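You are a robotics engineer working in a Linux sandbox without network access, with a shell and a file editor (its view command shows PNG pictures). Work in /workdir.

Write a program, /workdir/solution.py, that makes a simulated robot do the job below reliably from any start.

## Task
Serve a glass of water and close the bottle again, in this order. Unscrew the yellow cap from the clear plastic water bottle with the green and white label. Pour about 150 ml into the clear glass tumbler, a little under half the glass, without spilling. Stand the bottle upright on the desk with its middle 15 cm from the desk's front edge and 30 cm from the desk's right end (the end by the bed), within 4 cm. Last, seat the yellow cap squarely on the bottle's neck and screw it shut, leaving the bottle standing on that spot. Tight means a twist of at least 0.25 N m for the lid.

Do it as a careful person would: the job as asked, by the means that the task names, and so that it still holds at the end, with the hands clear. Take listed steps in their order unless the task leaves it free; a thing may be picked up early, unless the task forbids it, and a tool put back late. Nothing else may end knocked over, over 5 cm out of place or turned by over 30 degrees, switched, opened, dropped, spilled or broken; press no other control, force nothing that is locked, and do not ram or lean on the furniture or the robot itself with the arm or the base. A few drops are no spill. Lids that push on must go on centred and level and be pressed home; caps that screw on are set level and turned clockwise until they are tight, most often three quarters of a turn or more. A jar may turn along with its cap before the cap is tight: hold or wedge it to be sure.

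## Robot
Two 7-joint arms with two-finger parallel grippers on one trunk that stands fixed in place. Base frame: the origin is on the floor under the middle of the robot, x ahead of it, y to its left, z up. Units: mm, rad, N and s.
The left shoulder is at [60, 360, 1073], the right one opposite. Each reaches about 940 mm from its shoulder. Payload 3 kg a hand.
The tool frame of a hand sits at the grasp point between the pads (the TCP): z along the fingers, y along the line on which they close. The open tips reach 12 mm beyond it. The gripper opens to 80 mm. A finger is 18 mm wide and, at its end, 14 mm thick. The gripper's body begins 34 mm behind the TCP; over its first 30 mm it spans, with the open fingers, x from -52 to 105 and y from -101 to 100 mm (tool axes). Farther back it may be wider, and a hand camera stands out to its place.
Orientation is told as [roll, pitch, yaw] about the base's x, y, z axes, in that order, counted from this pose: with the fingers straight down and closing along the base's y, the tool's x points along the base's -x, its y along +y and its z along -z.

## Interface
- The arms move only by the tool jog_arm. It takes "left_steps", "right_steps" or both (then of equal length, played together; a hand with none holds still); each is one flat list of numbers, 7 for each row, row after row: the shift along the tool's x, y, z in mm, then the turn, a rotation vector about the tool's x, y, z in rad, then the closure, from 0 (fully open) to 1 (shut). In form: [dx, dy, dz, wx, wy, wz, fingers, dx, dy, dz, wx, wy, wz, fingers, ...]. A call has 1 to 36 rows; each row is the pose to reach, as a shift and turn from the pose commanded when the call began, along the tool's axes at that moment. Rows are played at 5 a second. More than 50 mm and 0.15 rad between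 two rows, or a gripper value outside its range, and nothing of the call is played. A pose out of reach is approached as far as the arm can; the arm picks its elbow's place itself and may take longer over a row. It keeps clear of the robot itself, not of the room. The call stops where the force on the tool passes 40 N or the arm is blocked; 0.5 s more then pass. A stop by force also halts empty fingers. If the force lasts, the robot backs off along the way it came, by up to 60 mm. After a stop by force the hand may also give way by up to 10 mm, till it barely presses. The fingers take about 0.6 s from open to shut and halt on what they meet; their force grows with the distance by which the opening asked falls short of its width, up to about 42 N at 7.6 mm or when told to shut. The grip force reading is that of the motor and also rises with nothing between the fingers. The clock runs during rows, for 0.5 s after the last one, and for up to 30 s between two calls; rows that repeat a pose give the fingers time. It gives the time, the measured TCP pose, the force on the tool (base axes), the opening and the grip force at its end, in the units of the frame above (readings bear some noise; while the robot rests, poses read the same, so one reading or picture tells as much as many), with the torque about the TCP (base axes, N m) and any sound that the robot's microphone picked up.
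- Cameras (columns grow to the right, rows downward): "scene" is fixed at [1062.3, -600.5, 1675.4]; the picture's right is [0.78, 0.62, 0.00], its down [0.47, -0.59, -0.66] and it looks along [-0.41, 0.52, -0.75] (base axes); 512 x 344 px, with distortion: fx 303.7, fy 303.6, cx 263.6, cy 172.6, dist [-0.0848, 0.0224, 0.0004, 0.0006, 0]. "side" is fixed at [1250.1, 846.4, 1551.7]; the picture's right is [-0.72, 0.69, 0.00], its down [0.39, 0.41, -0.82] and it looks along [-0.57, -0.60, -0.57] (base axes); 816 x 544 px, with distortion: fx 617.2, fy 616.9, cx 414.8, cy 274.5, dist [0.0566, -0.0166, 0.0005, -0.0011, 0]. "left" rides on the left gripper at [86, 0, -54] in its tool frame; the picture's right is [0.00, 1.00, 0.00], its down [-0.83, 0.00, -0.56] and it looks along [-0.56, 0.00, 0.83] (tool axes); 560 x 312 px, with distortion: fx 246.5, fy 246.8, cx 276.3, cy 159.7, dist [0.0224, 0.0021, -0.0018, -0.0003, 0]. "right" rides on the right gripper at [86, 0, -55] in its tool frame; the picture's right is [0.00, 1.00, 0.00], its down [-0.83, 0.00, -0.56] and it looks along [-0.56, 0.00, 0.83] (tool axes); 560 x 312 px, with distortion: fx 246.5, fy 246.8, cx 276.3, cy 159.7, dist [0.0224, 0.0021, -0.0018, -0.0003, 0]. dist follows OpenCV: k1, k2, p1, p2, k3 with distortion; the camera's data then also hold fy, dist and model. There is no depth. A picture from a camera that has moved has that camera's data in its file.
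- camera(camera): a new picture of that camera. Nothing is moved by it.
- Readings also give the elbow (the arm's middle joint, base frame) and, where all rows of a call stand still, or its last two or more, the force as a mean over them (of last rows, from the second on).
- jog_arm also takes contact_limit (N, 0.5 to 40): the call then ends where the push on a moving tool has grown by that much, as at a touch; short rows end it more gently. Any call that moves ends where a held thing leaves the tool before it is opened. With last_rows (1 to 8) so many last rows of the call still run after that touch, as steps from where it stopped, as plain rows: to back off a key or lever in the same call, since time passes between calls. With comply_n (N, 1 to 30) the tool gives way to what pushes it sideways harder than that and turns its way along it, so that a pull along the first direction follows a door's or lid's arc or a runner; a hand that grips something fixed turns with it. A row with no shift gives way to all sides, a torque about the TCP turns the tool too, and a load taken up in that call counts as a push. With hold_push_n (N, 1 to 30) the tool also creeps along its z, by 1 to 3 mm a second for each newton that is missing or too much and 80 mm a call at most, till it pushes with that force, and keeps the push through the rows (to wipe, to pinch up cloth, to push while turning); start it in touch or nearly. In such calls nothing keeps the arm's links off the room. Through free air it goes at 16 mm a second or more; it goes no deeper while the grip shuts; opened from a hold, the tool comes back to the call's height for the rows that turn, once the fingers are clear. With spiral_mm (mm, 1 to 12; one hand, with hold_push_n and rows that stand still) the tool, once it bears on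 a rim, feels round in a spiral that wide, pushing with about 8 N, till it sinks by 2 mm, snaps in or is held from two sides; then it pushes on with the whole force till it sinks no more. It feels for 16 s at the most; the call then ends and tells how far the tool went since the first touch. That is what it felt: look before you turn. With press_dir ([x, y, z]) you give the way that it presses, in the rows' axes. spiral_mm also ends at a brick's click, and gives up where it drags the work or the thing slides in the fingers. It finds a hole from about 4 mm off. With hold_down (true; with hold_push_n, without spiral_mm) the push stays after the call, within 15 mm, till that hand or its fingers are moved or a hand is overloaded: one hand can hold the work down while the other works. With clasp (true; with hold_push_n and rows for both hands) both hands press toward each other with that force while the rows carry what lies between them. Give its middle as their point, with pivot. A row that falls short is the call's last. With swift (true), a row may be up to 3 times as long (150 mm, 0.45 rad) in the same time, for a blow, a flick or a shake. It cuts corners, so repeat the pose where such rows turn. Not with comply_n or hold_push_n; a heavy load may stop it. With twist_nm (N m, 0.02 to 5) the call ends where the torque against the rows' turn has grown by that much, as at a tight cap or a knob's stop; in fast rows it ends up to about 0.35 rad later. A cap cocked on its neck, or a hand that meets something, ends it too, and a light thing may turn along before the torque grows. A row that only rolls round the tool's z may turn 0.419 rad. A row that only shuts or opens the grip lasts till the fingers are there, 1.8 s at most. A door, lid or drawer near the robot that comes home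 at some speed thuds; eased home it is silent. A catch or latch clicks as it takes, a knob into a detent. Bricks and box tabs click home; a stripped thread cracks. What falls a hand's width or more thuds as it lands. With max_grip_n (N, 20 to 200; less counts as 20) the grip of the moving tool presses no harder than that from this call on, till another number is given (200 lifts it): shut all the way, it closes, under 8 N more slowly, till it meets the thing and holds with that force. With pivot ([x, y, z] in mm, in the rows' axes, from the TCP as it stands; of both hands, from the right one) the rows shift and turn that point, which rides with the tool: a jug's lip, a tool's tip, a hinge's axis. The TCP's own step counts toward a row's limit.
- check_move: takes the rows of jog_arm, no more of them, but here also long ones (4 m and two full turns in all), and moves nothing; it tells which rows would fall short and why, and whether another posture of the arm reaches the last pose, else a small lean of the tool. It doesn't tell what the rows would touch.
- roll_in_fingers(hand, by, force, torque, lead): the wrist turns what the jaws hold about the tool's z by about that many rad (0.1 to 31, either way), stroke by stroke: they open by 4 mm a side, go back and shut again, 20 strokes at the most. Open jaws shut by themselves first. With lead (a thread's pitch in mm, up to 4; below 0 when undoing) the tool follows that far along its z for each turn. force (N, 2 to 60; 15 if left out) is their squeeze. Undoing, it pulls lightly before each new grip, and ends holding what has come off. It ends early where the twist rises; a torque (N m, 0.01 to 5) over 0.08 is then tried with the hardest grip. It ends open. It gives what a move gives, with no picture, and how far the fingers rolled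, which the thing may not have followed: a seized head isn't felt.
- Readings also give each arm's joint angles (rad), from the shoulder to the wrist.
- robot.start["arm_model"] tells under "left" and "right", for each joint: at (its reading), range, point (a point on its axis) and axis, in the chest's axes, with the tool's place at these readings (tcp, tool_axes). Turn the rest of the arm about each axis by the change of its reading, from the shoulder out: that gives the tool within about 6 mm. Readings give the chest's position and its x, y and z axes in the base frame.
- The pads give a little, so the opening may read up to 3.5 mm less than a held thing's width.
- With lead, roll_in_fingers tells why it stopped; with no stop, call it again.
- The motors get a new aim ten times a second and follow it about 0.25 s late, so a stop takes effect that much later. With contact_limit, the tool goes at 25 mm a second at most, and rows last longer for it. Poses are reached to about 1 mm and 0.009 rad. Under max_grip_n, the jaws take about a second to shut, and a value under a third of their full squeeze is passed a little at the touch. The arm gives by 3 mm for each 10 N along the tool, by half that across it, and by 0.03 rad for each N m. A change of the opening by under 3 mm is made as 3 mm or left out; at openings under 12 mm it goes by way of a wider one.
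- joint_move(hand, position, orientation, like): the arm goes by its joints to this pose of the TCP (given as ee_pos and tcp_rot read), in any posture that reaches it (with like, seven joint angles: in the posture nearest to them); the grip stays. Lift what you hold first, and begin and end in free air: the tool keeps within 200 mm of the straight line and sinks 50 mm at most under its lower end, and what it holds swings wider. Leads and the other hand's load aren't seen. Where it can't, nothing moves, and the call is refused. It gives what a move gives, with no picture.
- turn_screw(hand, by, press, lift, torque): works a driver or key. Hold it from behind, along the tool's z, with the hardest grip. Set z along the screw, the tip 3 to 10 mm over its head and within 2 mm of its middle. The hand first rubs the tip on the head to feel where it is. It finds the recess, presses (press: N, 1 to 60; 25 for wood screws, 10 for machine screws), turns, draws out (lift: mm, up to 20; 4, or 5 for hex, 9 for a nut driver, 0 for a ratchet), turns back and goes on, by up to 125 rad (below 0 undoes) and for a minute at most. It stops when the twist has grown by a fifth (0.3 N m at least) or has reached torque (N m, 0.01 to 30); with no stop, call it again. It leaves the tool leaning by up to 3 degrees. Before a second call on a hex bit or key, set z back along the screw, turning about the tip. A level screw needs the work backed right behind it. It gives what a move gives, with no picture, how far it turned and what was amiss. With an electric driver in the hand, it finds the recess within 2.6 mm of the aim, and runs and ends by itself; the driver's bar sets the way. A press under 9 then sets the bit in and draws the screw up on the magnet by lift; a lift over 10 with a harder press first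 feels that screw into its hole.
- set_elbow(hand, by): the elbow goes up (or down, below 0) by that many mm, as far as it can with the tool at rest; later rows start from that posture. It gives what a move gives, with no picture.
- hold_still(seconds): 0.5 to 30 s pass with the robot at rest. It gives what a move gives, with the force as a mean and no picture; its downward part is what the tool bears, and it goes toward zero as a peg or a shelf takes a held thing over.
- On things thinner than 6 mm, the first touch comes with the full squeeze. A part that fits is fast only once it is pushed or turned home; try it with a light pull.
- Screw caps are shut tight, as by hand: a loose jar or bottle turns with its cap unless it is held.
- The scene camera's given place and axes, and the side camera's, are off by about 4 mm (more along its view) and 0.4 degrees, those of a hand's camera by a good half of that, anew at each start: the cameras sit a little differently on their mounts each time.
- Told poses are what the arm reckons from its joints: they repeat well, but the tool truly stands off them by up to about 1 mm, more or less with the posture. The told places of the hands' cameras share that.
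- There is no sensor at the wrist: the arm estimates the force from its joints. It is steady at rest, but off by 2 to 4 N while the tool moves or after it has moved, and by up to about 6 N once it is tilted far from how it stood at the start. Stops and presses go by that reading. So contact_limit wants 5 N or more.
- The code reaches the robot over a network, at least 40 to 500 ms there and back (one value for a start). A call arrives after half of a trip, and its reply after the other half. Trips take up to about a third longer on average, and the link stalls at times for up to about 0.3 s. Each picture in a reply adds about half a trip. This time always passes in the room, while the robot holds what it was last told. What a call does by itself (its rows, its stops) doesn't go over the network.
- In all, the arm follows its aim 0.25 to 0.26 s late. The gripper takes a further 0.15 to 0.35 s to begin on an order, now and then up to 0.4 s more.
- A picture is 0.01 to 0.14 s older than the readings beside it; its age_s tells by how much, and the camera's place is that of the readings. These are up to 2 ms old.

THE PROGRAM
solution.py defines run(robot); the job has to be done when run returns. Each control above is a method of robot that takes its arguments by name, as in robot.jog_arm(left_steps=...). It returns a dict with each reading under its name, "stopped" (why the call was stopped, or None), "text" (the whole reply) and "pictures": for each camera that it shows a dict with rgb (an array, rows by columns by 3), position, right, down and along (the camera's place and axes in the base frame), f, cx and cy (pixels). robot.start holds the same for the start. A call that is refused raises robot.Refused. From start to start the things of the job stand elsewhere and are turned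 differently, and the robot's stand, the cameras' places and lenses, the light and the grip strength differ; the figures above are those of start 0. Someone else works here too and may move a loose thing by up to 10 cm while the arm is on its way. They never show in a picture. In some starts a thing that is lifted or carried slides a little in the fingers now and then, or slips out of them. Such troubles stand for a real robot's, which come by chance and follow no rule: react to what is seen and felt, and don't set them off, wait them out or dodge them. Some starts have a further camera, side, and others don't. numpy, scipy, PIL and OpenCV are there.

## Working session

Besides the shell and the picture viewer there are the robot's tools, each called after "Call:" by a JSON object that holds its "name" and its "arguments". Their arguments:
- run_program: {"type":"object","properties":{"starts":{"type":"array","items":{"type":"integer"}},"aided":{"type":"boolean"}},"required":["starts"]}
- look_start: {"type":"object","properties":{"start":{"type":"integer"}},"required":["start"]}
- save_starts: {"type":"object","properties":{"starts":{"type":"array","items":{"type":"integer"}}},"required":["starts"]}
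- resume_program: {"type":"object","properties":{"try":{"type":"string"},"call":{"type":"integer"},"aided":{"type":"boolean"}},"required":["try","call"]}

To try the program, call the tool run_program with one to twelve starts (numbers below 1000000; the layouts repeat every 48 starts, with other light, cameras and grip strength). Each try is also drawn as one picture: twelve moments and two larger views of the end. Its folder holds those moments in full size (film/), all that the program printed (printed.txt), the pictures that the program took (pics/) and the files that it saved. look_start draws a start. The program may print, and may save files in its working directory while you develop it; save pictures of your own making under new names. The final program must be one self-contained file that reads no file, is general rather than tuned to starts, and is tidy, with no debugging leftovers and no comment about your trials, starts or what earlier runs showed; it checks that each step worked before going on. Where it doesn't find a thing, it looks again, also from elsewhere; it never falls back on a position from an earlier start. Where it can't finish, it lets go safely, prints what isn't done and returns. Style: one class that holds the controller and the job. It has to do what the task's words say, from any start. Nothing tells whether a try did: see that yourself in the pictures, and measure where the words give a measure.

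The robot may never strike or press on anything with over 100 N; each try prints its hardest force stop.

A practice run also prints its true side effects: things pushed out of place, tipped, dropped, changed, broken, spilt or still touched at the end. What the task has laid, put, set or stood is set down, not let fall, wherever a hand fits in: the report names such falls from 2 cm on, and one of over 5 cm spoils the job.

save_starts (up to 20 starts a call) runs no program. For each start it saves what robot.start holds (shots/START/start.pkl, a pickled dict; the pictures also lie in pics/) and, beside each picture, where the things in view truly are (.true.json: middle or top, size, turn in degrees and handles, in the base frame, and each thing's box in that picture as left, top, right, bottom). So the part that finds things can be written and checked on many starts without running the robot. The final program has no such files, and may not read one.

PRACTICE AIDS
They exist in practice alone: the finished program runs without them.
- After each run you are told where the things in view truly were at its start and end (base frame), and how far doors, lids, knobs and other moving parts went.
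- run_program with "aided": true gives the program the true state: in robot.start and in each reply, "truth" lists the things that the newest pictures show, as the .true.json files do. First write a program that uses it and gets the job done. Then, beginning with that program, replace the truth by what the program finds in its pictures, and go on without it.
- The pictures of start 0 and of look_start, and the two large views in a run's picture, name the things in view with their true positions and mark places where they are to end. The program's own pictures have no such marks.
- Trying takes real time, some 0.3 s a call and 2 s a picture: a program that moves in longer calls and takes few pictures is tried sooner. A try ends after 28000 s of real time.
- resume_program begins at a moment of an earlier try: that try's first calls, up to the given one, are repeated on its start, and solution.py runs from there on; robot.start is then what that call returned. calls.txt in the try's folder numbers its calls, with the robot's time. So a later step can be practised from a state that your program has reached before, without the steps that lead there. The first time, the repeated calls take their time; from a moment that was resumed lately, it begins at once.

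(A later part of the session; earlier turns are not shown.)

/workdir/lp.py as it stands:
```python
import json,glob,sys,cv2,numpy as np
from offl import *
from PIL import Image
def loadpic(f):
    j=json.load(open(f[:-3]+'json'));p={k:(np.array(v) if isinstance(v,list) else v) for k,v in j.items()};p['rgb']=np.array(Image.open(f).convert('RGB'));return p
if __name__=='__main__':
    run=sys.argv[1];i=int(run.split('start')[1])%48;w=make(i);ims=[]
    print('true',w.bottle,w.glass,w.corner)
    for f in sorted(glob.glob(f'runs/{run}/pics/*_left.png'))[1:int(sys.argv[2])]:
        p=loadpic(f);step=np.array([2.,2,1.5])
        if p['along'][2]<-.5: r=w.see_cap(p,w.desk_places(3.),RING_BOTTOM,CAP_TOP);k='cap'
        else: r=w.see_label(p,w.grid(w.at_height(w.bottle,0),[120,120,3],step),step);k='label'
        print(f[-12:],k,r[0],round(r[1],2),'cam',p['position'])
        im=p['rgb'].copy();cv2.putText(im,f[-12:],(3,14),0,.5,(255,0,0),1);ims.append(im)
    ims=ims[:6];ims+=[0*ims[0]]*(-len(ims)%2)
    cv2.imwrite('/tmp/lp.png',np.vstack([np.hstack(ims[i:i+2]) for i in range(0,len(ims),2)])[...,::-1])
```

View /tmp/af.png

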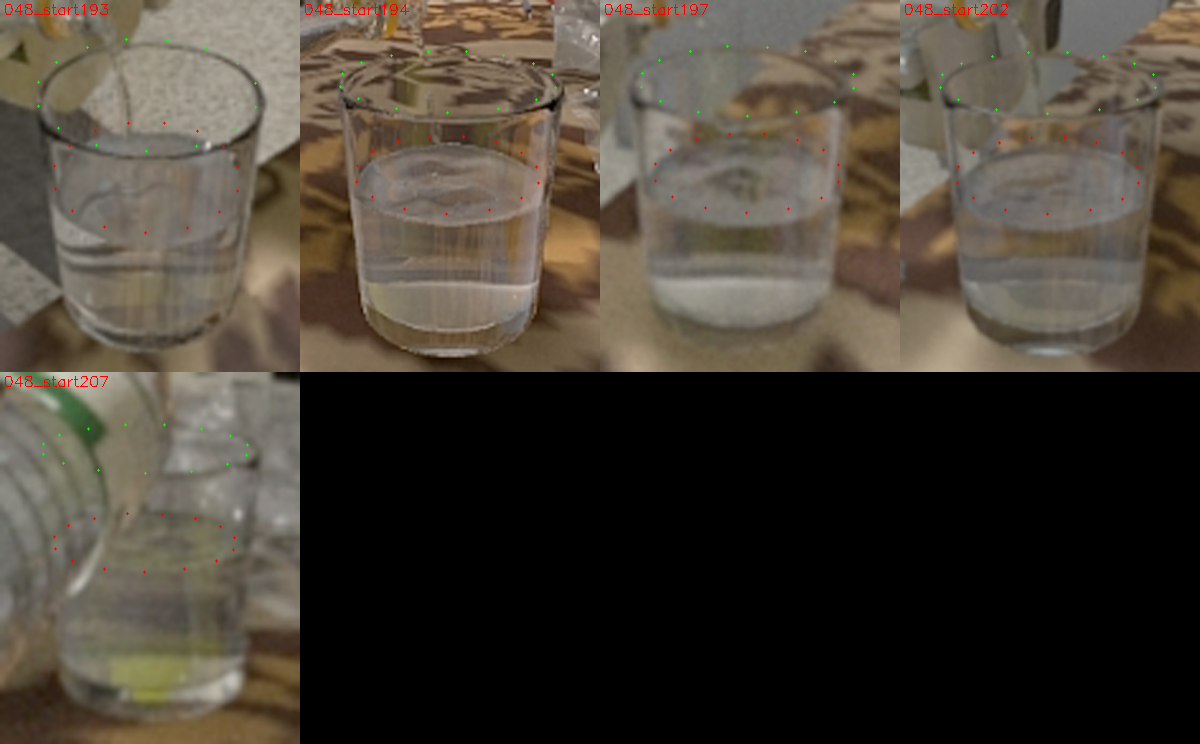

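Call:
{"name": "run_program", "arguments": {"starts": [199,249,253,256,258,260,262,263,265,266,267,268]}}

```text
start 199: the program ran to its end; ended at 276 s after 180 calls; force stops 0; side effects: none; picture: runs/055_start199/film.png
truly, at the start (base frame, mm): water bottle middle [730.0, 542.0, 886.0], turned 162.0 degrees; tumbler middle [665.0, 246.0, 826.0], turned -50.0 degrees; front desk strip top [705.0, 235.0, 780.0], turned -90.0 degrees; lid middle [730.0, 542.0, 990.0], turned 162.0 degrees
truly, at the end (base frame, mm): water bottle middle [723.0, -129.0, 886.0], turned 132.0 degrees; tumbler middle [665.0, 246.0, 826.0], turned -50.0 degrees; front desk strip top [705.0, 235.0, 780.0], turned -90.0 degrees; lid middle [723.0, -129.0, 990.0], turned 149.0 degrees
truly, parts that move: socket one switch turns from -11 (shut) to 11 (open) degrees: -11 at the start, -11 to -11 on the way, -11 at the end; socket two switch turns from -11 (shut) to 11 (open) degrees: -11 at the start, -11 to -11 on the way, -11 at the end; socket three switch turns from -11 (shut) to 11 (open) degrees: -11 at the start, -11 to -11 on the way, -11 at the end; socket four switch turns from -11 (shut) to 11 (open) degrees: -11 at the start, -11 to -11 on the way, -11 at the end; lower blue folder cover turns from 0 (shut) to 178 (open) degrees: -0 at the start, -0 to -0 on the way, -0 at the end; upper blue folder cover turns from 0 (shut) to 178 (open) degrees: -0 at the start, -0 to -0 on the way, -0 at the end; number pad zero key slides from 0 (shut) to 3 (open) mm: -0 at the start, -0 to -0 on the way, -0 at the end; right key slides from 0 (shut) to 3 (open) mm: -0 at the start, -0 to -0 on the way, -0 at the end

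start 249: the program ran to its end; ended at 258 s after 164 calls; force stops 0; side effects: none; picture: runs/055_start249/film.png
truly, at the start (base frame, mm): water bottle middle [672.0, 303.0, 886.0], turned 52.0 degrees; tumbler middle [752.0, 64.0, 826.0], turned 17.0 degrees; front desk strip top [755.0, 185.0, 780.0], turned -90.0 degrees; lid middle [672.0, 303.0, 990.0], turned 52.0 degrees
truly, at the end (base frame, mm): water bottle middle [775.0, -184.0, 886.0], turned 11.0 degrees; tumbler middle [752.0, 64.0, 826.0], turned 17.0 degrees; front desk strip top [755.0, 185.0, 780.0], turned -90.0 degrees; lid middle [775.0, -184.0, 990.0], turned 85.0 degrees
truly, parts that move: lower blue folder cover turns from 0 (shut) to 178 (open) degrees: -0 at the start, -0 to -0 on the way, -0 at the end; upper blue folder cover turns from 0 (shut) to 178 (open) degrees: -0 at the start, -0 to -0 on the way, -0 at the end; number pad zero key slides from 0 (shut) to 3 (open) mm: -0 at the start, -0 to -0 on the way, -0 at the end; right key slides from 0 (shut) to 3 (open) mm: -0 at the start, -0 to -0 on the way, -0 at the end; number pad dot key slides from 0 (shut) to 3 (open) mm: -0 at the start, -0 to -0 on the way, -0 at the end; down key slides from 0 (shut) to 3 (open) mm: -0 at the start, -0 to -0 on the way, -0 at the end; number pad enter key slides from 0 (shut) to 3 (open) mm: -0 at the start, -0 to -0 on the way, -0 at the end; number pad one key slides from 0 (shut) to 3 (open) mm: -0 at the start, -0 to -0 on the way, -0 at the end

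start 253: the program ran to its end; ended at 240 s after 147 calls; force stops 0; side effects: none; picture: runs/055_start253/film.png
truly, at the start (base frame, mm): water bottle middle [795.0, 164.0, 886.0], turned 149.0 degrees; tumbler middle [784.0, -113.0, 826.0], turned 97.0 degrees; front desk strip top [705.0, 135.0, 780.0], turned -90.0 degrees; lid middle [795.0, 164.0, 990.0], turned 149.0 degrees
truly, at the end (base frame, mm): water bottle middle [719.0, -223.0, 886.0], turned 126.0 degrees; tumbler middle [784.0, -113.0, 826.0], turned 97.0 degrees; front desk strip top [705.0, 135.0, 780.0], turned -90.0 degrees; lid middle [719.0, -223.0, 990.0], turned -153.0 degrees
truly, parts that move: lower blue folder cover turns from 0 (shut) to 178 (open) degrees: -0 at the start, -0 to -0 on the way, -0 at the end; upper blue folder cover turns from 0 (shut) to 178 (open) degrees: -0 at the start, -0 to -0 on the way, -0 at the end; yellow folder cover turns from 0 (shut) to 178 (open) degrees: -0 at the start, -0 to -0 on the way, -0 at the end; right key slides from 0 (shut) to 3 (open) mm: -0 at the start, -0 to -0 on the way, -0 at the end; down key slides from 0 (shut) to 3 (open) mm: -0 at the start, -0 to -0 on the way, -0 at the end; left key slides from 0 (shut) to 3 (open) mm: -0 at the start, -0 to -0 on the way, -0 at the end; number pad zero key slides from 0 (shut) to 3 (open) mm: -0 at the start, -0 to -0 on the way, -0 at the end

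start 256: the program ran to its end; ended at 290 s after 161 calls; force stops 0; side effects: none; picture: runs/055_start256/film.png
truly, at the start (base frame, mm): water bottle middle [832.0, 351.0, 886.0], turned 104.0 degrees; tumbler middle [697.0, 78.0, 826.0], turned 55.0 degrees; front desk strip top [755.0, 235.0, 780.0], turned -90.0 degrees; lid middle [832.0, 351.0, 990.0], turned 104.0 degrees
truly, at the end (base frame, mm): water bottle middle [769.0, -137.0, 886.0], turned 78.0 degrees; tumbler middle [697.0, 78.0, 826.0], turned 55.0 degrees; front desk strip top [755.0, 235.0, 780.0], turned -90.0 degrees; lid middle [769.0, -137.0, 990.0], turned 151.0 degrees
truly, parts that move: lower blue folder cover turns from 0 (shut) to 178 (open) degrees: -0 at the start, -0 to -0 on the way, -0 at the end; upper blue folder cover turns from 0 (shut) to 178 (open) degrees: -0 at the start, -0 to -0 on the way, -0 at the end; socket one switch turns from -11 (shut) to 11 (open) degrees: -11 at the start, -11 to -11 on the way, -11 at the end; socket two switch turns from -11 (shut) to 11 (open) degrees: -11 at the start, -11 to -11 on the way, -11 at the end; yellow folder cover turns from 0 (shut) to 178 (open) degrees: -0 at the start, -0 to -0 on the way, -0 at the end; number pad zero key slides from 0 (shut) to 3 (open) mm: -0 at the start, -0 to -0 on the way, -0 at the end; number pad dot key slides from 0 (shut) to 3 (open) mm: -0 at the start, -0 to -0 on the way, -0 at the end; right key slides from 0 (shut) to 3 (open) mm: -0 at the start, -0 to -0 on the way, -0 at the end

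start 258: the program ran to its end; ended at 299 s after 172 calls; force stops 0; side effects: none; picture: runs/055_start258/film.png
truly, at the start (base frame, mm): water bottle middle [823.0, 122.0, 886.0], turned 38.0 degrees; tumbler middle [768.0, -15.0, 826.0], turned 78.0 degrees; front desk strip top [755.0, 185.0, 780.0], turned -90.0 degrees; lid middle [823.0, 122.0, 990.0], turned 37.0 degrees
truly, at the end (base frame, mm): water bottle middle [769.0, -176.0, 886.0], turned 25.0 degrees; tumbler middle [768.0, -15.0, 826.0], turned 78.0 degrees; front desk strip top [755.0, 185.0, 780.0], turned -90.0 degrees; lid middle [769.0, -176.0, 990.0], turned 100.0 degrees
truly, parts that move: lower blue folder cover turns from 0 (shut) to 178 (open) degrees: -0 at the start, -0 to -0 on the way, -0 at the end; upper blue folder cover turns from 0 (shut) to 178 (open) degrees: -0 at the start, -0 to -0 on the way, -0 at the end; yellow folder cover turns from 0 (shut) to 178 (open) degrees: -0 at the start, -0 to -0 on the way, -0 at the end; number pad zero key slides from 0 (shut) to 3 (open) mm: -0 at the start, -0 to -0 on the way, -0 at the end; right key slides from 0 (shut) to 3 (open) mm: -0 at the start, -0 to -0 on the way, -0 at the end; down key slides from 0 (shut) to 3 (open) mm: -0 at the start, -0 to -0 on the way, -0 at the end; left key slides from 0 (shut) to 3 (open) mm: -0 at the start, -0 to -0 on the way, -0 at the end; right ctrl key slides from 0 (shut) to 3 (open) mm: -0 at the start, -0 to -0 on the way, -0 at the end

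start 260: the program ran to its end; ended at 322 s after 193 calls; force stops 0; side effects: none; picture: runs/055_start260/film.png
truly, at the start (base frame, mm): water bottle middle [860.0, 325.0, 886.0], turned -16.0 degrees; tumbler middle [782.0, -86.0, 826.0], turned 30.0 degrees; front desk strip top [755.0, 135.0, 780.0], turned -90.0 degrees; lid middle [860.0, 325.0, 990.0], turned -16.0 degrees
truly, at the end (base frame, mm): water bottle middle [767.0, -217.0, 886.0], turned -46.0 degrees; tumbler middle [782.0, -86.0, 826.0], turned 30.0 degrees; front desk strip top [755.0, 135.0, 780.0], turned -90.0 degrees; lid middle [767.0, -217.0, 990.0], turned -20.0 degrees
truly, parts that move: lower blue folder cover turns from 0 (shut) to 178 (open) degrees: -0 at the start, -0 to -0 on the way, -0 at the end; upper blue folder cover turns from 0 (shut) to 178 (open) degrees: -0 at the start, -0 to -0 on the way, -0 at the end; yellow folder cover turns from 0 (shut) to 178 (open) degrees: -0 at the start, -0 to -0 on the way, -0 at the end; socket one switch turns from -11 (shut) to 11 (open) degrees: -11 at the start, -11 to -11 on the way, -11 at the end; socket two switch turns from -11 (shut) to 11 (open) degrees: -11 at the start, -11 to -11 on the way, -11 at the end; number pad zero key slides from 0 (shut) to 3 (open) mm: -0 at the start, -0 to -0 on the way, -0 at the end; right key slides from 0 (shut) to 3 (open) mm: -0 at the start, -0 to -0 on the way, -0 at the end; down key slides from 0 (shut) to 3 (open) mm: -0 at the start, -0 to -0 on the way, -0 at the end

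start 262: the program ran to its end; ended at 264 s after 170 calls; force stops 0; side effects: none; picture: runs/055_start262/film.png
truly, at the start (base frame, mm): water bottle middle [703.0, 417.0, 886.0], turned 17.0 degrees; tumbler middle [754.0, 1.0, 826.0], turned 153.0 degrees; front desk strip top [705.0, 235.0, 780.0], turned -90.0 degrees; lid middle [703.0, 417.0, 990.0], turned 17.0 degrees
truly, at the end (base frame, mm): water bottle middle [720.0, -129.0, 886.0], turned -19.0 degrees; tumbler middle [754.0, 1.0, 826.0], turned 153.0 degrees; front desk strip top [705.0, 235.0, 780.0], turned -90.0 degrees; lid middle [720.0, -129.0, 990.0], turned 59.0 degrees
truly, parts that move: lower blue folder cover turns from 0 (shut) to 178 (open) degrees: -0 at the start, -0 to -0 on the way, -0 at the end; upper blue folder cover turns from 0 (shut) to 178 (open) degrees: -0 at the start, -0 to -0 on the way, -0 at the end; yellow folder cover turns from 0 (shut) to 178 (open) degrees: -0 at the start, -0 to -0 on the way, -0 at the end; socket one switch turns from -11 (shut) to 11 (open) degrees: -11 at the start, -11 to -11 on the way, -11 at the end; socket two switch turns from -11 (shut) to 11 (open) degrees: -11 at the start, -11 to -11 on the way, -11 at the end; number pad zero key slides from 0 (shut) to 3 (open) mm: -0 at the start, -0 to -0 on the way, -0 at the end; right key slides from 0 (shut) to 3 (open) mm: -0 at the start, -0 to -0 on the way, -0 at the end; number pad dot key slides from 0 (shut) to 3 (open) mm: -0 at the start, -0 to -0 on the way, -0 at the end

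start 263: the program ran to its end; ended at 308 s after 177 calls; force stops 0; side effects: none; picture: runs/055_start263/film.png
truly, at the start (base frame, mm): water bottle middle [796.0, 326.0, 886.0], turned 40.0 degrees; tumbler middle [697.0, 11.0, 826.0], turned -42.0 degrees; front desk strip top [755.0, 185.0, 780.0], turned -90.0 degrees; lid middle [796.0, 326.0, 990.0], turned 40.0 degrees
truly, at the end (base frame, mm): water bottle middle [770.0, -180.0, 886.0], turned 20.0 degrees; tumbler middle [697.0, 11.0, 826.0], turned -42.0 degrees; front desk strip top [755.0, 185.0, 780.0], turned -90.0 degrees; lid middle [770.0, -180.0, 990.0], turned 76.0 degrees
truly, parts that move: lower blue folder cover turns from 0 (shut) to 178 (open) degrees: -0 at the start, -0 to -0 on the way, -0 at the end; upper blue folder cover turns from 0 (shut) to 178 (open) degrees: -0 at the start, -0 to -0 on the way, -0 at the end; socket one switch turns from -11 (shut) to 11 (open) degrees: -11 at the start, -11 to -11 on the way, -11 at the end; socket two switch turns from -11 (shut) to 11 (open) degrees: -11 at the start, -11 to -11 on the way, -11 at the end; yellow folder cover turns from 0 (shut) to 178 (open) degrees: -0 at the start, -0 to -0 on the way, -0 at the end; number pad zero key slides from 0 (shut) to 3 (open) mm: -0 at the start, -0 to -0 on the way, -0 at the end; number pad enter key slides from 0 (shut) to 3 (open) mm: -0 at the start, -0 to -0 on the way, -0 at the end

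start 265: the program ran to its end; ended at 250 s after 146 calls; force stops 0; side effects: none; picture: runs/055_start265/film.png
truly, at the start (base frame, mm): water bottle middle [781.0, 252.0, 886.0], turned 38.0 degrees; tumbler middle [830.0, -21.0, 826.0], turned 100.0 degrees; front desk strip top [705.0, 185.0, 780.0], turned -90.0 degrees; lid middle [781.0, 252.0, 990.0], turned 38.0 degrees
truly, at the end (base frame, mm): water bottle middle [724.0, -176.0, 886.0], turned 9.0 degrees; tumbler middle [830.0, -21.0, 826.0], turned 100.0 degrees; front desk strip top [705.0, 185.0, 780.0], turned -90.0 degrees; lid middle [724.0, -176.0, 990.0], turned 91.0 degrees
truly, parts that move: lower blue folder cover turns from 0 (shut) to 178 (open) degrees: -0 at the start, -0 to -0 on the way, -0 at the end; upper blue folder cover turns from 0 (shut) to 178 (open) degrees: -0 at the start, -0 to -0 on the way, -0 at the end; yellow folder cover turns from 0 (shut) to 178 (open) degrees: -0 at the start, -0 to -0 on the way, -0 at the end; number pad zero key slides from 0 (shut) to 3 (open) mm: -0 at the start, -0 to -0 on the way, -0 at the end; right key slides from 0 (shut) to 3 (open) mm: -0 at the start, -0 to -0 on the way, -0 at the end; down key slides from 0 (shut) to 3 (open) mm: -0 at the start, -0 to -0 on the way, -0 at the end; number pad dot key slides from 0 (shut) to 3 (open) mm: -0 at the start, -0 to -0 on the way, -0 at the end; left key slides from 0 (shut) to 3 (open) mm: -0 at the start, -0 to -0 on the way, -0 at the end

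start 266: the program ran to its end; ended at 240 s after 148 calls; force stops 0; side effects: none; picture: runs/055_start266/film.png
truly, at the start (base frame, mm): water bottle middle [702.0, 321.0, 886.0], turned -105.0 degrees; tumbler middle [737.0, -34.0, 826.0], turned -18.0 degrees; front desk strip top [705.0, 185.0, 780.0], turned -90.0 degrees; lid middle [702.0, 321.0, 990.0], turned -105.0 degrees
truly, at the end (base frame, mm): water bottle middle [721.0, -176.0, 886.0], turned -136.0 degrees; tumbler middle [737.0, -34.0, 826.0], turned -18.0 degrees; front desk strip top [705.0, 185.0, 780.0], turned -90.0 degrees; lid middle [721.0, -176.0, 990.0], turned -105.0 degrees
truly, parts that move: lower blue folder cover turns from 0 (shut) to 178 (open) degrees: -0 at the start, -0 to -0 on the way, -0 at the end; upper blue folder cover turns from 0 (shut) to 178 (open) degrees: -0 at the start, -0 to -0 on the way, -0 at the end; yellow folder cover turns from 0 (shut) to 178 (open) degrees: -0 at the start, -0 to -0 on the way, -0 at the end; socket one switch turns from -11 (shut) to 11 (open) degrees: -11 at the start, -11 to -11 on the way, -11 at the end; number pad zero key slides from 0 (shut) to 3 (open) mm: -0 at the start, -0 to -0 on the way, -0 at the end; number pad enter key slides from 0 (shut) to 3 (open) mm: -0 at the start, -0 to -0 on the way, -0 at the end

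start 267: the program ran to its end; ended at 223 s after 150 calls; force stops 0; side effects: none; picture: runs/055_start267/film.png
truly, at the start (base frame, mm): water bottle middle [778.0, 266.0, 886.0], turned -158.0 degrees; tumbler middle [765.0, 109.0, 826.0], turned -163.0 degrees; front desk strip top [755.0, 185.0, 780.0], turned -90.0 degrees; lid middle [778.0, 266.0, 990.0], turned -158.0 degrees
truly, at the end (base frame, mm): water bottle middle [769.0, -181.0, 886.0], turned 177.0 degrees; tumbler middle [765.0, 109.0, 826.0], turned -163.0 degrees; front desk strip top [755.0, 185.0, 780.0], turned -90.0 degrees; lid middle [769.0, -181.0, 990.0], turned -116.0 degrees
truly, parts that move: lower blue folder cover turns from 0 (shut) to 178 (open) degrees: -0 at the start, -0 to -0 on the way, -0 at the end; upper blue folder cover turns from 0 (shut) to 178 (open) degrees: -0 at the start, -0 to -0 on the way, -0 at the end; socket one switch turns from -11 (shut) to 11 (open) degrees: -11 at the start, -11 to -11 on the way, -11 at the end; number pad zero key slides from 0 (shut) to 3 (open) mm: -0 at the start, -0 to -0 on the way, -0 at the end; right key slides from 0 (shut) to 3 (open) mm: -0 at the start, -0 to -0 on the way, -0 at the end; number pad dot key slides from 0 (shut) to 3 (open) mm: -0 at the start, -0 to -0 on the way, -0 at the end; down key slides from 0 (shut) to 3 (open) mm: -0 at the start, -0 to -0 on the way, -0 at the end; number pad enter key slides from 0 (shut) to 3 (open) mm: -0 at the start, -0 to -0 on the way, -0 at the end

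start 268: the program ran to its end; ended at 261 s after 181 calls; force stops 0; side effects: none; picture: runs/055_start268/film.png
truly, at the start (base frame, mm): water bottle middle [815.0, 398.0, 886.0], turned 126.0 degrees; tumbler middle [871.0, -114.0, 826.0], turned 74.0 degrees; front desk strip top [755.0, 135.0, 780.0], turned -90.0 degrees; lid middle [815.0, 398.0, 990.0], turned 126.0 degrees
truly, at the end (base frame, mm): water bottle middle [760.0, -221.0, 886.0], turned 98.0 degrees; tumbler middle [871.0, -114.0, 826.0], turned 74.0 degrees; front desk strip top [755.0, 135.0, 780.0], turned -90.0 degrees; lid middle [760.0, -221.0, 990.0], turned -161.0 degrees
truly, parts that move: lower blue folder cover turns from 0 (shut) to 178 (open) degrees: -0 at the start, -0 to -0 on the way, -0 at the end; upper blue folder cover turns from 0 (shut) to 178 (open) degrees: -0 at the start, -0 to -0 on the way, -0 at the end; yellow folder cover turns from 0 (shut) to 178 (open) degrees: -0 at the start, -0 to -0 on the way, -0 at the end; socket one switch turns from -11 (shut) to 11 (open) degrees: -11 at the start, -11 to -11 on the way, -11 at the end; socket two switch turns from -11 (shut) to 11 (open) degrees: -11 at the start, -11 to -11 on the way, -11 at the end; socket three switch turns from -11 (shut) to 11 (open) degrees: -11 at the start, -11 to -11 on the way, -11 at the end; number pad zero key slides from 0 (shut) to 3 (open) mm: -0 at the start, -0 to -0 on the way, -0 at the end; number pad enter key slides from 0 (shut) to 3 (open) mm: -0 at the start, -0 to -0 on the way, -0 at the end
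```

```bash
cd /workdir && cmp solution.py final_v5.py && echo same; for d in runs/055_*; do echo "$d: $(cat $d/printed.txt | head -5 | cut -c1-200)"; done; python3 wl2.py 'runs/055_*'; python3 - <<'EOF'
import numpy as np
R={199:((723,-129),(705,235)),249:((775,-184),(755,185)),253:((719,-223),(705,135)),256:((769,-137),(755,235)),258:((769,-176),(755,185)),260:((767,-217),(755,135)),262:((720,-129),(705,235)),263:((770,-180),(755,185)),265:((724,-176),(705,185)),266:((721,-176),(705,185)),267:((769,-181),(755,185)),268:((760,-221),(755,135))}
print({k:round(float(np.linalg.norm(np.subtract(a,np.add(b,(15,-365)))))) for k,(a,b) in R.items()})
EOF
```

```text
same
runs/055_start199: 
runs/055_start249: 
runs/055_start253: 
runs/055_start256: 
runs/055_start258: 
runs/055_start260: 
runs/055_start262: 
runs/055_start263: 
runs/055_start265: 
runs/055_start266: 
runs/055_start267: 
runs/055_start268: 
{199: 3, 249: 6, 253: 7, 256: 7, 258: 4, 260: 13, 262: 1, 263: 0, 265: 6, 266: 4, 267: 1, 268: 13}
```

View /workdir/runs/055_start199/film.png

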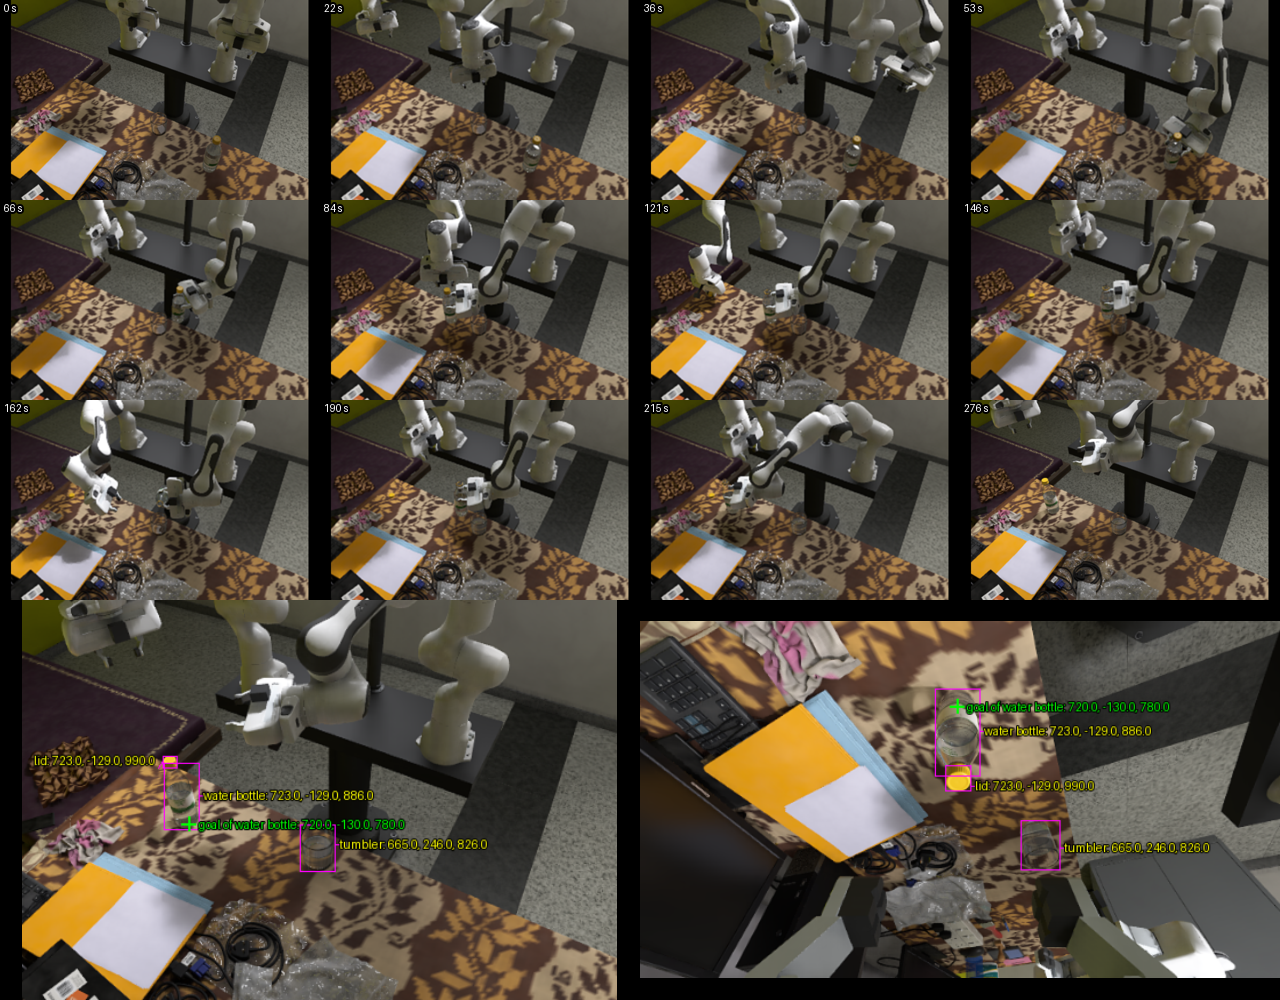

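View /tmp/af.png

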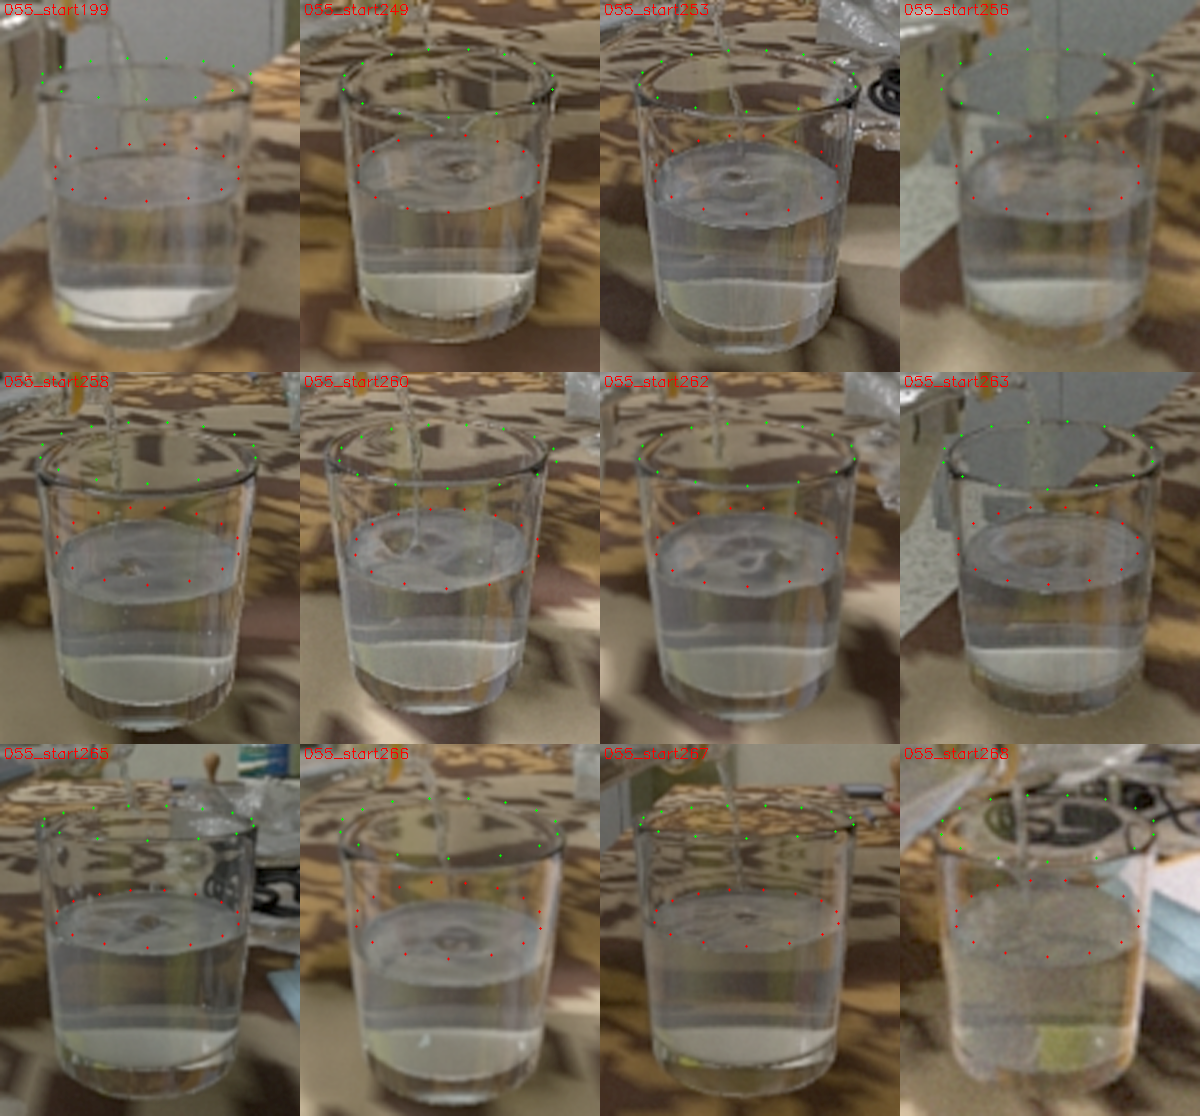

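```bash
cd /workdir && grep -nE "open\(|pickle|truth|imwrite|TODO|start ?[0-9]|import " solution.py; grep -n "print(" solution.py; grep -c '^class ' solution.py; python3 -m pyflakes solution.py 2>&1 | head; wc -l solution.py; ls runs | grep -E 'start(269|27[0-9]|28[0-9])$'
```

```text
9:import functools
10:import itertools
12:import cv2
13:import numpy as np
14:from scipy.spatial.transform import Rotation, Slerp
1566:            print("The shut bottle no longer shows on its spot.")
1580:            print(f"Trouble: {trouble}.")
1594:            print(f"Not done: {', '.join(STEPS[self.steps_done:])}.")
1
python3.13: No module named pyflakes
1598 solution.py
```

Call:
{"name": "run_program", "arguments": {"starts": [269,270,271,272,273,274,275,279,280,281,283,285]}}

```text
start 269: the program ran to its end; ended at 234 s after 145 calls; force stops 0; side effects: none; picture: runs/056_start269/film.png
truly, at the start (base frame, mm): water bottle middle [699.0, 268.0, 886.0], turned -131.0 degrees; tumbler middle [778.0, 132.0, 826.0], turned -152.0 degrees; front desk strip top [755.0, 185.0, 780.0], turned -90.0 degrees; lid middle [699.0, 268.0, 990.0], turned -131.0 degrees
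truly, at the end (base frame, mm): water bottle middle [770.0, -181.0, 886.0], turned -160.0 degrees; tumbler middle [778.0, 132.0, 826.0], turned -152.0 degrees; front desk strip top [755.0, 185.0, 780.0], turned -90.0 degrees; lid middle [770.0, -181.0, 990.0], turned -74.0 degrees
truly, parts that move: number pad zero key slides from 0 (shut) to 3 (open) mm: -0 at the start, -0 to -0 on the way, -0 at the end; number pad enter key slides from 0 (shut) to 3 (open) mm: -0 at the start, -0 to -0 on the way, -0 at the end; number pad one key slides from 0 (shut) to 3 (open) mm: -0 at the start, -0 to -0 on the way, -0 at the end; lower blue folder cover turns from 0 (shut) to 178 (open) degrees: -0 at the start, -0 to -0 on the way, -0 at the end; upper blue folder cover turns from 0 (shut) to 178 (open) degrees: -0 at the start, -0 to -0 on the way, -0 at the end; yellow folder cover turns from 0 (shut) to 178 (open) degrees: -0 at the start, -0 to -0 on the way, -0 at the end

start 270: the program ran to its end; ended at 325 s after 166 calls; force stops 0; side effects: none; picture: runs/056_start270/film.png
truly, at the start (base frame, mm): water bottle middle [781.0, 362.0, 886.0], turned -3.0 degrees; tumbler middle [687.0, 72.0, 826.0], turned -19.0 degrees; front desk strip top [755.0, 235.0, 780.0], turned -90.0 degrees; lid middle [781.0, 362.0, 990.0], turned -3.0 degrees
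truly, at the end (base frame, mm): water bottle middle [768.0, -134.0, 886.0], turned -47.0 degrees; tumbler middle [687.0, 72.0, 826.0], turned -19.0 degrees; front desk strip top [755.0, 235.0, 780.0], turned -90.0 degrees; lid middle [768.0, -134.0, 990.0], turned 30.0 degrees
truly, parts that move: lower blue folder cover turns from 0 (shut) to 178 (open) degrees: -0 at the start, -0 to -0 on the way, -0 at the end; upper blue folder cover turns from 0 (shut) to 178 (open) degrees: -0 at the start, -0 to -0 on the way, -0 at the end; socket one switch turns from -11 (shut) to 11 (open) degrees: -11 at the start, -11 to -11 on the way, -11 at the end; yellow folder cover turns from 0 (shut) to 178 (open) degrees: -0 at the start, -0 to -0 on the way, -0 at the end; number pad zero key slides from 0 (shut) to 3 (open) mm: -0 at the start, -0 to -0 on the way, -0 at the end; number pad dot key slides from 0 (shut) to 3 (open) mm: -0 at the start, -0 to -0 on the way, -0 at the end; right key slides from 0 (shut) to 3 (open) mm: -0 at the start, -0 to -0 on the way, -0 at the end; down key slides from 0 (shut) to 3 (open) mm: -0 at the start, -0 to -0 on the way, -0 at the end

start 271: the program ran to its end; ended at 240 s after 158 calls; force stops 0; side effects: none; picture: runs/056_start271/film.png
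truly, at the start (base frame, mm): water bottle middle [731.0, 329.0, 886.0], turned -70.0 degrees; tumbler middle [671.0, -20.0, 826.0], turned 147.0 degrees; front desk strip top [755.0, 185.0, 780.0], turned -90.0 degrees; lid middle [731.0, 329.0, 990.0], turned -70.0 degrees
truly, at the end (base frame, mm): water bottle middle [772.0, -181.0, 886.0], turned -126.0 degrees; tumbler middle [671.0, -20.0, 826.0], turned 147.0 degrees; front desk strip top [755.0, 185.0, 780.0], turned -90.0 degrees; lid middle [772.0, -181.0, 990.0], turned -19.0 degrees
truly, parts that move: lower blue folder cover turns from 0 (shut) to 178 (open) degrees: -0 at the start, -0 to -0 on the way, -0 at the end; upper blue folder cover turns from 0 (shut) to 178 (open) degrees: -0 at the start, -0 to -0 on the way, -0 at the end; socket one switch turns from -11 (shut) to 11 (open) degrees: -11 at the start, -11 to -11 on the way, -11 at the end; yellow folder cover turns from 0 (shut) to 178 (open) degrees: -0 at the start, -0 to -0 on the way, -0 at the end; number pad zero key slides from 0 (shut) to 3 (open) mm: -0 at the start, -0 to -0 on the way, -0 at the end

start 272: the program ran to its end; ended at 250 s after 170 calls; force stops 0; side effects: none; picture: runs/056_start272/film.png
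truly, at the start (base frame, mm): water bottle middle [728.0, 312.0, 886.0], turned 113.0 degrees; tumbler middle [715.0, 112.0, 826.0], turned 57.0 degrees; front desk strip top [705.0, 235.0, 780.0], turned -90.0 degrees; lid middle [728.0, 312.0, 990.0], turned 113.0 degrees
truly, at the end (base frame, mm): water bottle middle [723.0, -124.0, 886.0], turned 102.0 degrees; tumbler middle [715.0, 112.0, 826.0], turned 57.0 degrees; front desk strip top [705.0, 235.0, 780.0], turned -90.0 degrees; lid middle [723.0, -124.0, 990.0], turned 166.0 degrees
truly, parts that move: lower blue folder cover turns from 0 (shut) to 178 (open) degrees: -0 at the start, -0 to -0 on the way, -0 at the end; upper blue folder cover turns from 0 (shut) to 178 (open) degrees: -0 at the start, -0 to -0 on the way, -0 at the end; socket one switch turns from -11 (shut) to 11 (open) degrees: -11 at the start, -11 to -11 on the way, -11 at the end; yellow folder cover turns from 0 (shut) to 178 (open) degrees: -0 at the start, -0 to -0 on the way, -0 at the end; right key slides from 0 (shut) to 3 (open) mm: -0 at the start, -0 to -0 on the way, -0 at the end; number pad zero key slides from 0 (shut) to 3 (open) mm: -0 at the start, -0 to -0 on the way, -0 at the end

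start 273: the program ran to its end; ended at 255 s after 144 calls; force stops 0; side effects: none; picture: runs/056_start273/film.png
truly, at the start (base frame, mm): water bottle middle [824.0, 237.0, 886.0], turned -154.0 degrees; tumbler middle [914.0, -44.0, 826.0], turned 58.0 degrees; front desk strip top [805.0, 185.0, 780.0], turned -90.0 degrees; lid middle [824.0, 237.0, 990.0], turned -154.0 degrees
truly, at the end (base frame, mm): water bottle middle [803.0, -170.0, 886.0], turned -168.0 degrees; tumbler middle [914.0, -44.0, 826.0], turned 58.0 degrees; front desk strip top [805.0, 185.0, 780.0], turned -90.0 degrees; lid middle [803.0, -170.0, 990.0], turned -71.0 degrees
truly, parts that move: lower blue folder cover turns from 0 (shut) to 178 (open) degrees: -0 at the start, -0 to -0 on the way, -0 at the end; upper blue folder cover turns from 0 (shut) to 178 (open) degrees: -0 at the start, -0 to -0 on the way, -0 at the end; yellow folder cover turns from 0 (shut) to 178 (open) degrees: -0 at the start, -0 to -0 on the way, -0 at the end; number pad zero key slides from 0 (shut) to 3 (open) mm: -0 at the start, -0 to -0 on the way, -0 at the end; right key slides from 0 (shut) to 3 (open) mm: -0 at the start, -0 to -0 on the way, -0 at the end; number pad dot key slides from 0 (shut) to 3 (open) mm: -0 at the start, -0 to -0 on the way, -0 at the end; number pad enter key slides from 0 (shut) to 3 (open) mm: -0 at the start, -0 to -0 on the way, -0 at the end

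start 274: the program ran to its end; ended at 324 s after 168 calls; force stops 0; side effects: none; picture: runs/056_start274/film.png
truly, at the start (base frame, mm): water bottle middle [771.0, 469.0, 886.0], turned 51.0 degrees; tumbler middle [751.0, -114.0, 826.0], turned -14.0 degrees; front desk strip top [755.0, 135.0, 780.0], turned -90.0 degrees; lid middle [771.0, 469.0, 990.0], turned 51.0 degrees
truly, at the end (base frame, mm): water bottle middle [745.0, -236.0, 886.0], turned 23.0 degrees; tumbler middle [751.0, -114.0, 826.0], turned -14.0 degrees; front desk strip top [755.0, 135.0, 780.0], turned -90.0 degrees; lid middle [745.0, -236.0, 990.0], turned 85.0 degrees
truly, parts that move: lower blue folder cover turns from 0 (shut) to 178 (open) degrees: -0 at the start, -0 to -0 on the way, -0 at the end; upper blue folder cover turns from 0 (shut) to 178 (open) degrees: -0 at the start, -0 to -0 on the way, -0 at the end; yellow folder cover turns from 0 (shut) to 178 (open) degrees: -0 at the start, -0 to -0 on the way, -0 at the end; socket two switch turns from -11 (shut) to 11 (open) degrees: -11 at the start, -11 to -11 on the way, -11 at the end; socket one switch turns from -11 (shut) to 11 (open) degrees: -11 at the start, -11 to -11 on the way, -11 at the end; socket three switch turns from -11 (shut) to 11 (open) degrees: -11 at the start, -11 to -11 on the way, -11 at the end; socket four switch turns from -11 (shut) to 11 (open) degrees: -11 at the start, -11 to -11 on the way, -11 at the end; number pad zero key slides from 0 (shut) to 3 (open) mm: -0 at the start, -0 to -0 on the way, -0 at the end

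start 275: the program ran to its end; ended at 300 s after 205 calls; force stops 0; side effects: none; picture: runs/056_start275/film.png
truly, at the start (base frame, mm): water bottle middle [675.0, 292.0, 886.0], turned -25.0 degrees; tumbler middle [819.0, -22.0, 826.0], turned 101.0 degrees; front desk strip top [755.0, 185.0, 780.0], turned -90.0 degrees; lid middle [675.0, 292.0, 990.0], turned -25.0 degrees
truly, at the end (base frame, mm): water bottle middle [764.0, -176.0, 886.0], turned -49.0 degrees; tumbler middle [819.0, -22.0, 826.0], turned 101.0 degrees; front desk strip top [755.0, 185.0, 780.0], turned -90.0 degrees; lid middle [764.0, -176.0, 990.0], turned 62.0 degrees
truly, parts that move: lower blue folder cover turns from 0 (shut) to 178 (open) degrees: -0 at the start, -0 to -0 on the way, -0 at the end; upper blue folder cover turns from 0 (shut) to 178 (open) degrees: -0 at the start, -0 to -0 on the way, -0 at the end; yellow folder cover turns from 0 (shut) to 178 (open) degrees: -0 at the start, -0 to -0 on the way, -0 at the end; number pad zero key slides from 0 (shut) to 3 (open) mm: -0 at the start, -0 to -0 on the way, -0 at the end; right key slides from 0 (shut) to 3 (open) mm: -0 at the start, -0 to -0 on the way, -0 at the end; number pad dot key slides from 0 (shut) to 3 (open) mm: -0 at the start, -0 to -0 on the way, -0 at the end; down key slides from 0 (shut) to 3 (open) mm: -0 at the start, -0 to -0 on the way, -0 at the end; left key slides from 0 (shut) to 3 (open) mm: -0 at the start, -0 to -0 on the way, -0 at the end

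start 279: the program ran to its end; ended at 288 s after 155 calls; force stops 0; side effects: none; picture: runs/056_start279/film.png
truly, at the start (base frame, mm): water bottle middle [773.0, 382.0, 886.0], turned -30.0 degrees; tumbler middle [644.0, 231.0, 826.0], turned 40.0 degrees; front desk strip top [705.0, 235.0, 780.0], turned -90.0 degrees; lid middle [773.0, 382.0, 990.0], turned -30.0 degrees
truly, at the end (base frame, mm): water bottle middle [719.0, -133.0, 886.0], turned -60.0 degrees; tumbler middle [644.0, 231.0, 826.0], turned 40.0 degrees; front desk strip top [705.0, 235.0, 780.0], turned -90.0 degrees; lid middle [719.0, -133.0, 990.0], turned 12.0 degrees
truly, parts that move: socket one switch turns from -11 (shut) to 11 (open) degrees: -11 at the start, -11 to -11 on the way, -11 at the end; socket two switch turns from -11 (shut) to 11 (open) degrees: -11 at the start, -11 to -11 on the way, -11 at the end; lower blue folder cover turns from 0 (shut) to 178 (open) degrees: -0 at the start, -0 to -0 on the way, -0 at the end; upper blue folder cover turns from 0 (shut) to 178 (open) degrees: -0 at the start, -0 to -0 on the way, -0 at the end; yellow folder cover turns from 0 (shut) to 178 (open) degrees: -0 at the start, -0 to -0 on the way, -0 at the end; number pad zero key slides from 0 (shut) to 3 (open) mm: -0 at the start, -0 to -0 on the way, -0 at the end

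start 280: the program ran to its end; ended at 256 s after 156 calls; force stops 0; side effects: none; picture: runs/056_start280/film.png
truly, at the start (base frame, mm): water bottle middle [699.0, 372.0, 886.0], turned 116.0 degrees; tumbler middle [682.0, 235.0, 826.0], turned 69.0 degrees; front desk strip top [705.0, 235.0, 780.0], turned -90.0 degrees; lid middle [699.0, 372.0, 990.0], turned 116.0 degrees
truly, at the end (base frame, mm): water bottle middle [720.0, -132.0, 886.0], turned 92.0 degrees; tumbler middle [682.0, 235.0, 826.0], turned 69.0 degrees; front desk strip top [705.0, 235.0, 780.0], turned -90.0 degrees; lid middle [720.0, -132.0, 990.0], turned 158.0 degrees
truly, parts that move: socket one switch turns from -11 (shut) to 11 (open) degrees: -11 at the start, -11 to -11 on the way, -11 at the end; lower blue folder cover turns from 0 (shut) to 178 (open) degrees: -0 at the start, -0 to -0 on the way, -0 at the end; upper blue folder cover turns from 0 (shut) to 178 (open) degrees: -0 at the start, -0 to -0 on the way, -0 at the end; yellow folder cover turns from 0 (shut) to 178 (open) degrees: -0 at the start, -0 to -0 on the way, -0 at the end; right key slides from 0 (shut) to 3 (open) mm: -0 at the start, -0 to -0 on the way, -0 at the end; number pad zero key slides from 0 (shut) to 3 (open) mm: -0 at the start, -0 to -0 on the way, -0 at the end

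start 281: the program ran to its end; ended at 251 s after 149 calls; force stops 0; side effects: none; picture: runs/056_start281/film.png
truly, at the start (base frame, mm): water bottle middle [843.0, 360.0, 886.0], turned 159.0 degrees; tumbler middle [861.0, 24.0, 826.0], turned -45.0 degrees; front desk strip top [805.0, 185.0, 780.0], turned -90.0 degrees; lid middle [843.0, 360.0, 990.0], turned 159.0 degrees
truly, at the end (base frame, mm): water bottle middle [802.0, -171.0, 886.0], turned 132.0 degrees; tumbler middle [861.0, 24.0, 826.0], turned -45.0 degrees; front desk strip top [805.0, 185.0, 780.0], turned -90.0 degrees; lid middle [802.0, -171.0, 990.0], turned 110.0 degrees
truly, parts that move: lower blue folder cover turns from 0 (shut) to 178 (open) degrees: -0 at the start, -0 to -0 on the way, -0 at the end; upper blue folder cover turns from 0 (shut) to 178 (open) degrees: -0 at the start, -0 to -0 on the way, -0 at the end; yellow folder cover turns from 0 (shut) to 178 (open) degrees: -0 at the start, -0 to -0 on the way, -0 at the end; socket one switch turns from -11 (shut) to 11 (open) degrees: -11 at the start, -11 to -11 on the way, -11 at the end; socket two switch turns from -11 (shut) to 11 (open) degrees: -11 at the start, -11 to -11 on the way, -11 at the end; number pad zero key slides from 0 (shut) to 3 (open) mm: -0 at the start, -0 to -0 on the way, -0 at the end; right ctrl key slides from 0 (shut) to 3 (open) mm: -0 at the start, -0 to -0 on the way, -0 at the end; number pad enter key slides from 0 (shut) to 3 (open) mm: -0 at the start, -0 to -0 on the way, -0 at the end

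start 283: the program ran to its end; ended at 229 s after 147 calls; force stops 0; side effects: none; picture: runs/056_start283/film.png
truly, at the start (base frame, mm): water bottle middle [690.0, 387.0, 886.0], turned 40.0 degrees; tumbler middle [780.0, 55.0, 826.0], turned 158.0 degrees; front desk strip top [705.0, 235.0, 780.0], turned -90.0 degrees; lid middle [690.0, 387.0, 990.0], turned 40.0 degrees
truly, at the end (base frame, mm): water bottle middle [722.0, -135.0, 886.0], turned 11.0 degrees; tumbler middle [780.0, 55.0, 826.0], turned 158.0 degrees; front desk strip top [705.0, 235.0, 780.0], turned -90.0 degrees; lid middle [722.0, -135.0, 990.0], turned 88.0 degrees
truly, parts that move: lower blue folder cover turns from 0 (shut) to 178 (open) degrees: -0 at the start, -0 to -0 on the way, -0 at the end; upper blue folder cover turns from 0 (shut) to 178 (open) degrees: -0 at the start, -0 to -0 on the way, -0 at the end; yellow folder cover turns from 0 (shut) to 178 (open) degrees: -0 at the start, -0 to -0 on the way, -0 at the end; socket one switch turns from -11 (shut) to 11 (open) degrees: -11 at the start, -11 to -11 on the way, -11 at the end; number pad zero key slides from 0 (shut) to 3 (open) mm: -0 at the start, -0 to -0 on the way, -0 at the end; right key slides from 0 (shut) to 3 (open) mm: -0 at the start, -0 to -0 on the way, -0 at the end; number pad dot key slides from 0 (shut) to 3 (open) mm: -0 at the start, -0 to -0 on the way, -0 at the end; number pad enter key slides from 0 (shut) to 3 (open) mm: -0 at the start, -0 to -0 on the way, -0 at the end

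start 285: the program ran to its end; ended at 276 s after 138 calls; force stops 0; side effects: none; picture: runs/056_start285/film.png
truly, at the start (base frame, mm): water bottle middle [702.0, 161.0, 886.0], turned 4.0 degrees; tumbler middle [789.0, 32.0, 826.0], turned 18.0 degrees; front desk strip top [755.0, 185.0, 780.0], turned -90.0 degrees; lid middle [702.0, 161.0, 990.0], turned 4.0 degrees
truly, at the end (base frame, mm): water bottle middle [775.0, -182.0, 886.0], turned -18.0 degrees; tumbler middle [789.0, 32.0, 826.0], turned 18.0 degrees; front desk strip top [755.0, 185.0, 780.0], turned -90.0 degrees; lid middle [775.0, -182.0, 990.0], turned 63.0 degrees
truly, parts that move: lower blue folder cover turns from 0 (shut) to 178 (open) degrees: -0 at the start, -0 to -0 on the way, -0 at the end; upper blue folder cover turns from 0 (shut) to 178 (open) degrees: -0 at the start, -0 to -0 on the way, -0 at the end; yellow folder cover turns from 0 (shut) to 178 (open) degrees: -0 at the start, -0 to -0 on the way, -0 at the end; number pad zero key slides from 0 (shut) to 3 (open) mm: -0 at the start, -0 to -0 on the way, -0 at the end; right key slides from 0 (shut) to 3 (open) mm: -0 at the start, -0 to -0 on the way, -0 at the end; down key slides from 0 (shut) to 3 (open) mm: -0 at the start, -0 to -0 on the way, -0 at the end; number pad dot key slides from 0 (shut) to 3 (open) mm: -0 at the start, -0 to -0 on the way, -0 at the end; left key slides from 0 (shut) to 3 (open) mm: -0 at the start, -0 to -0 on the way, -0 at the end
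```

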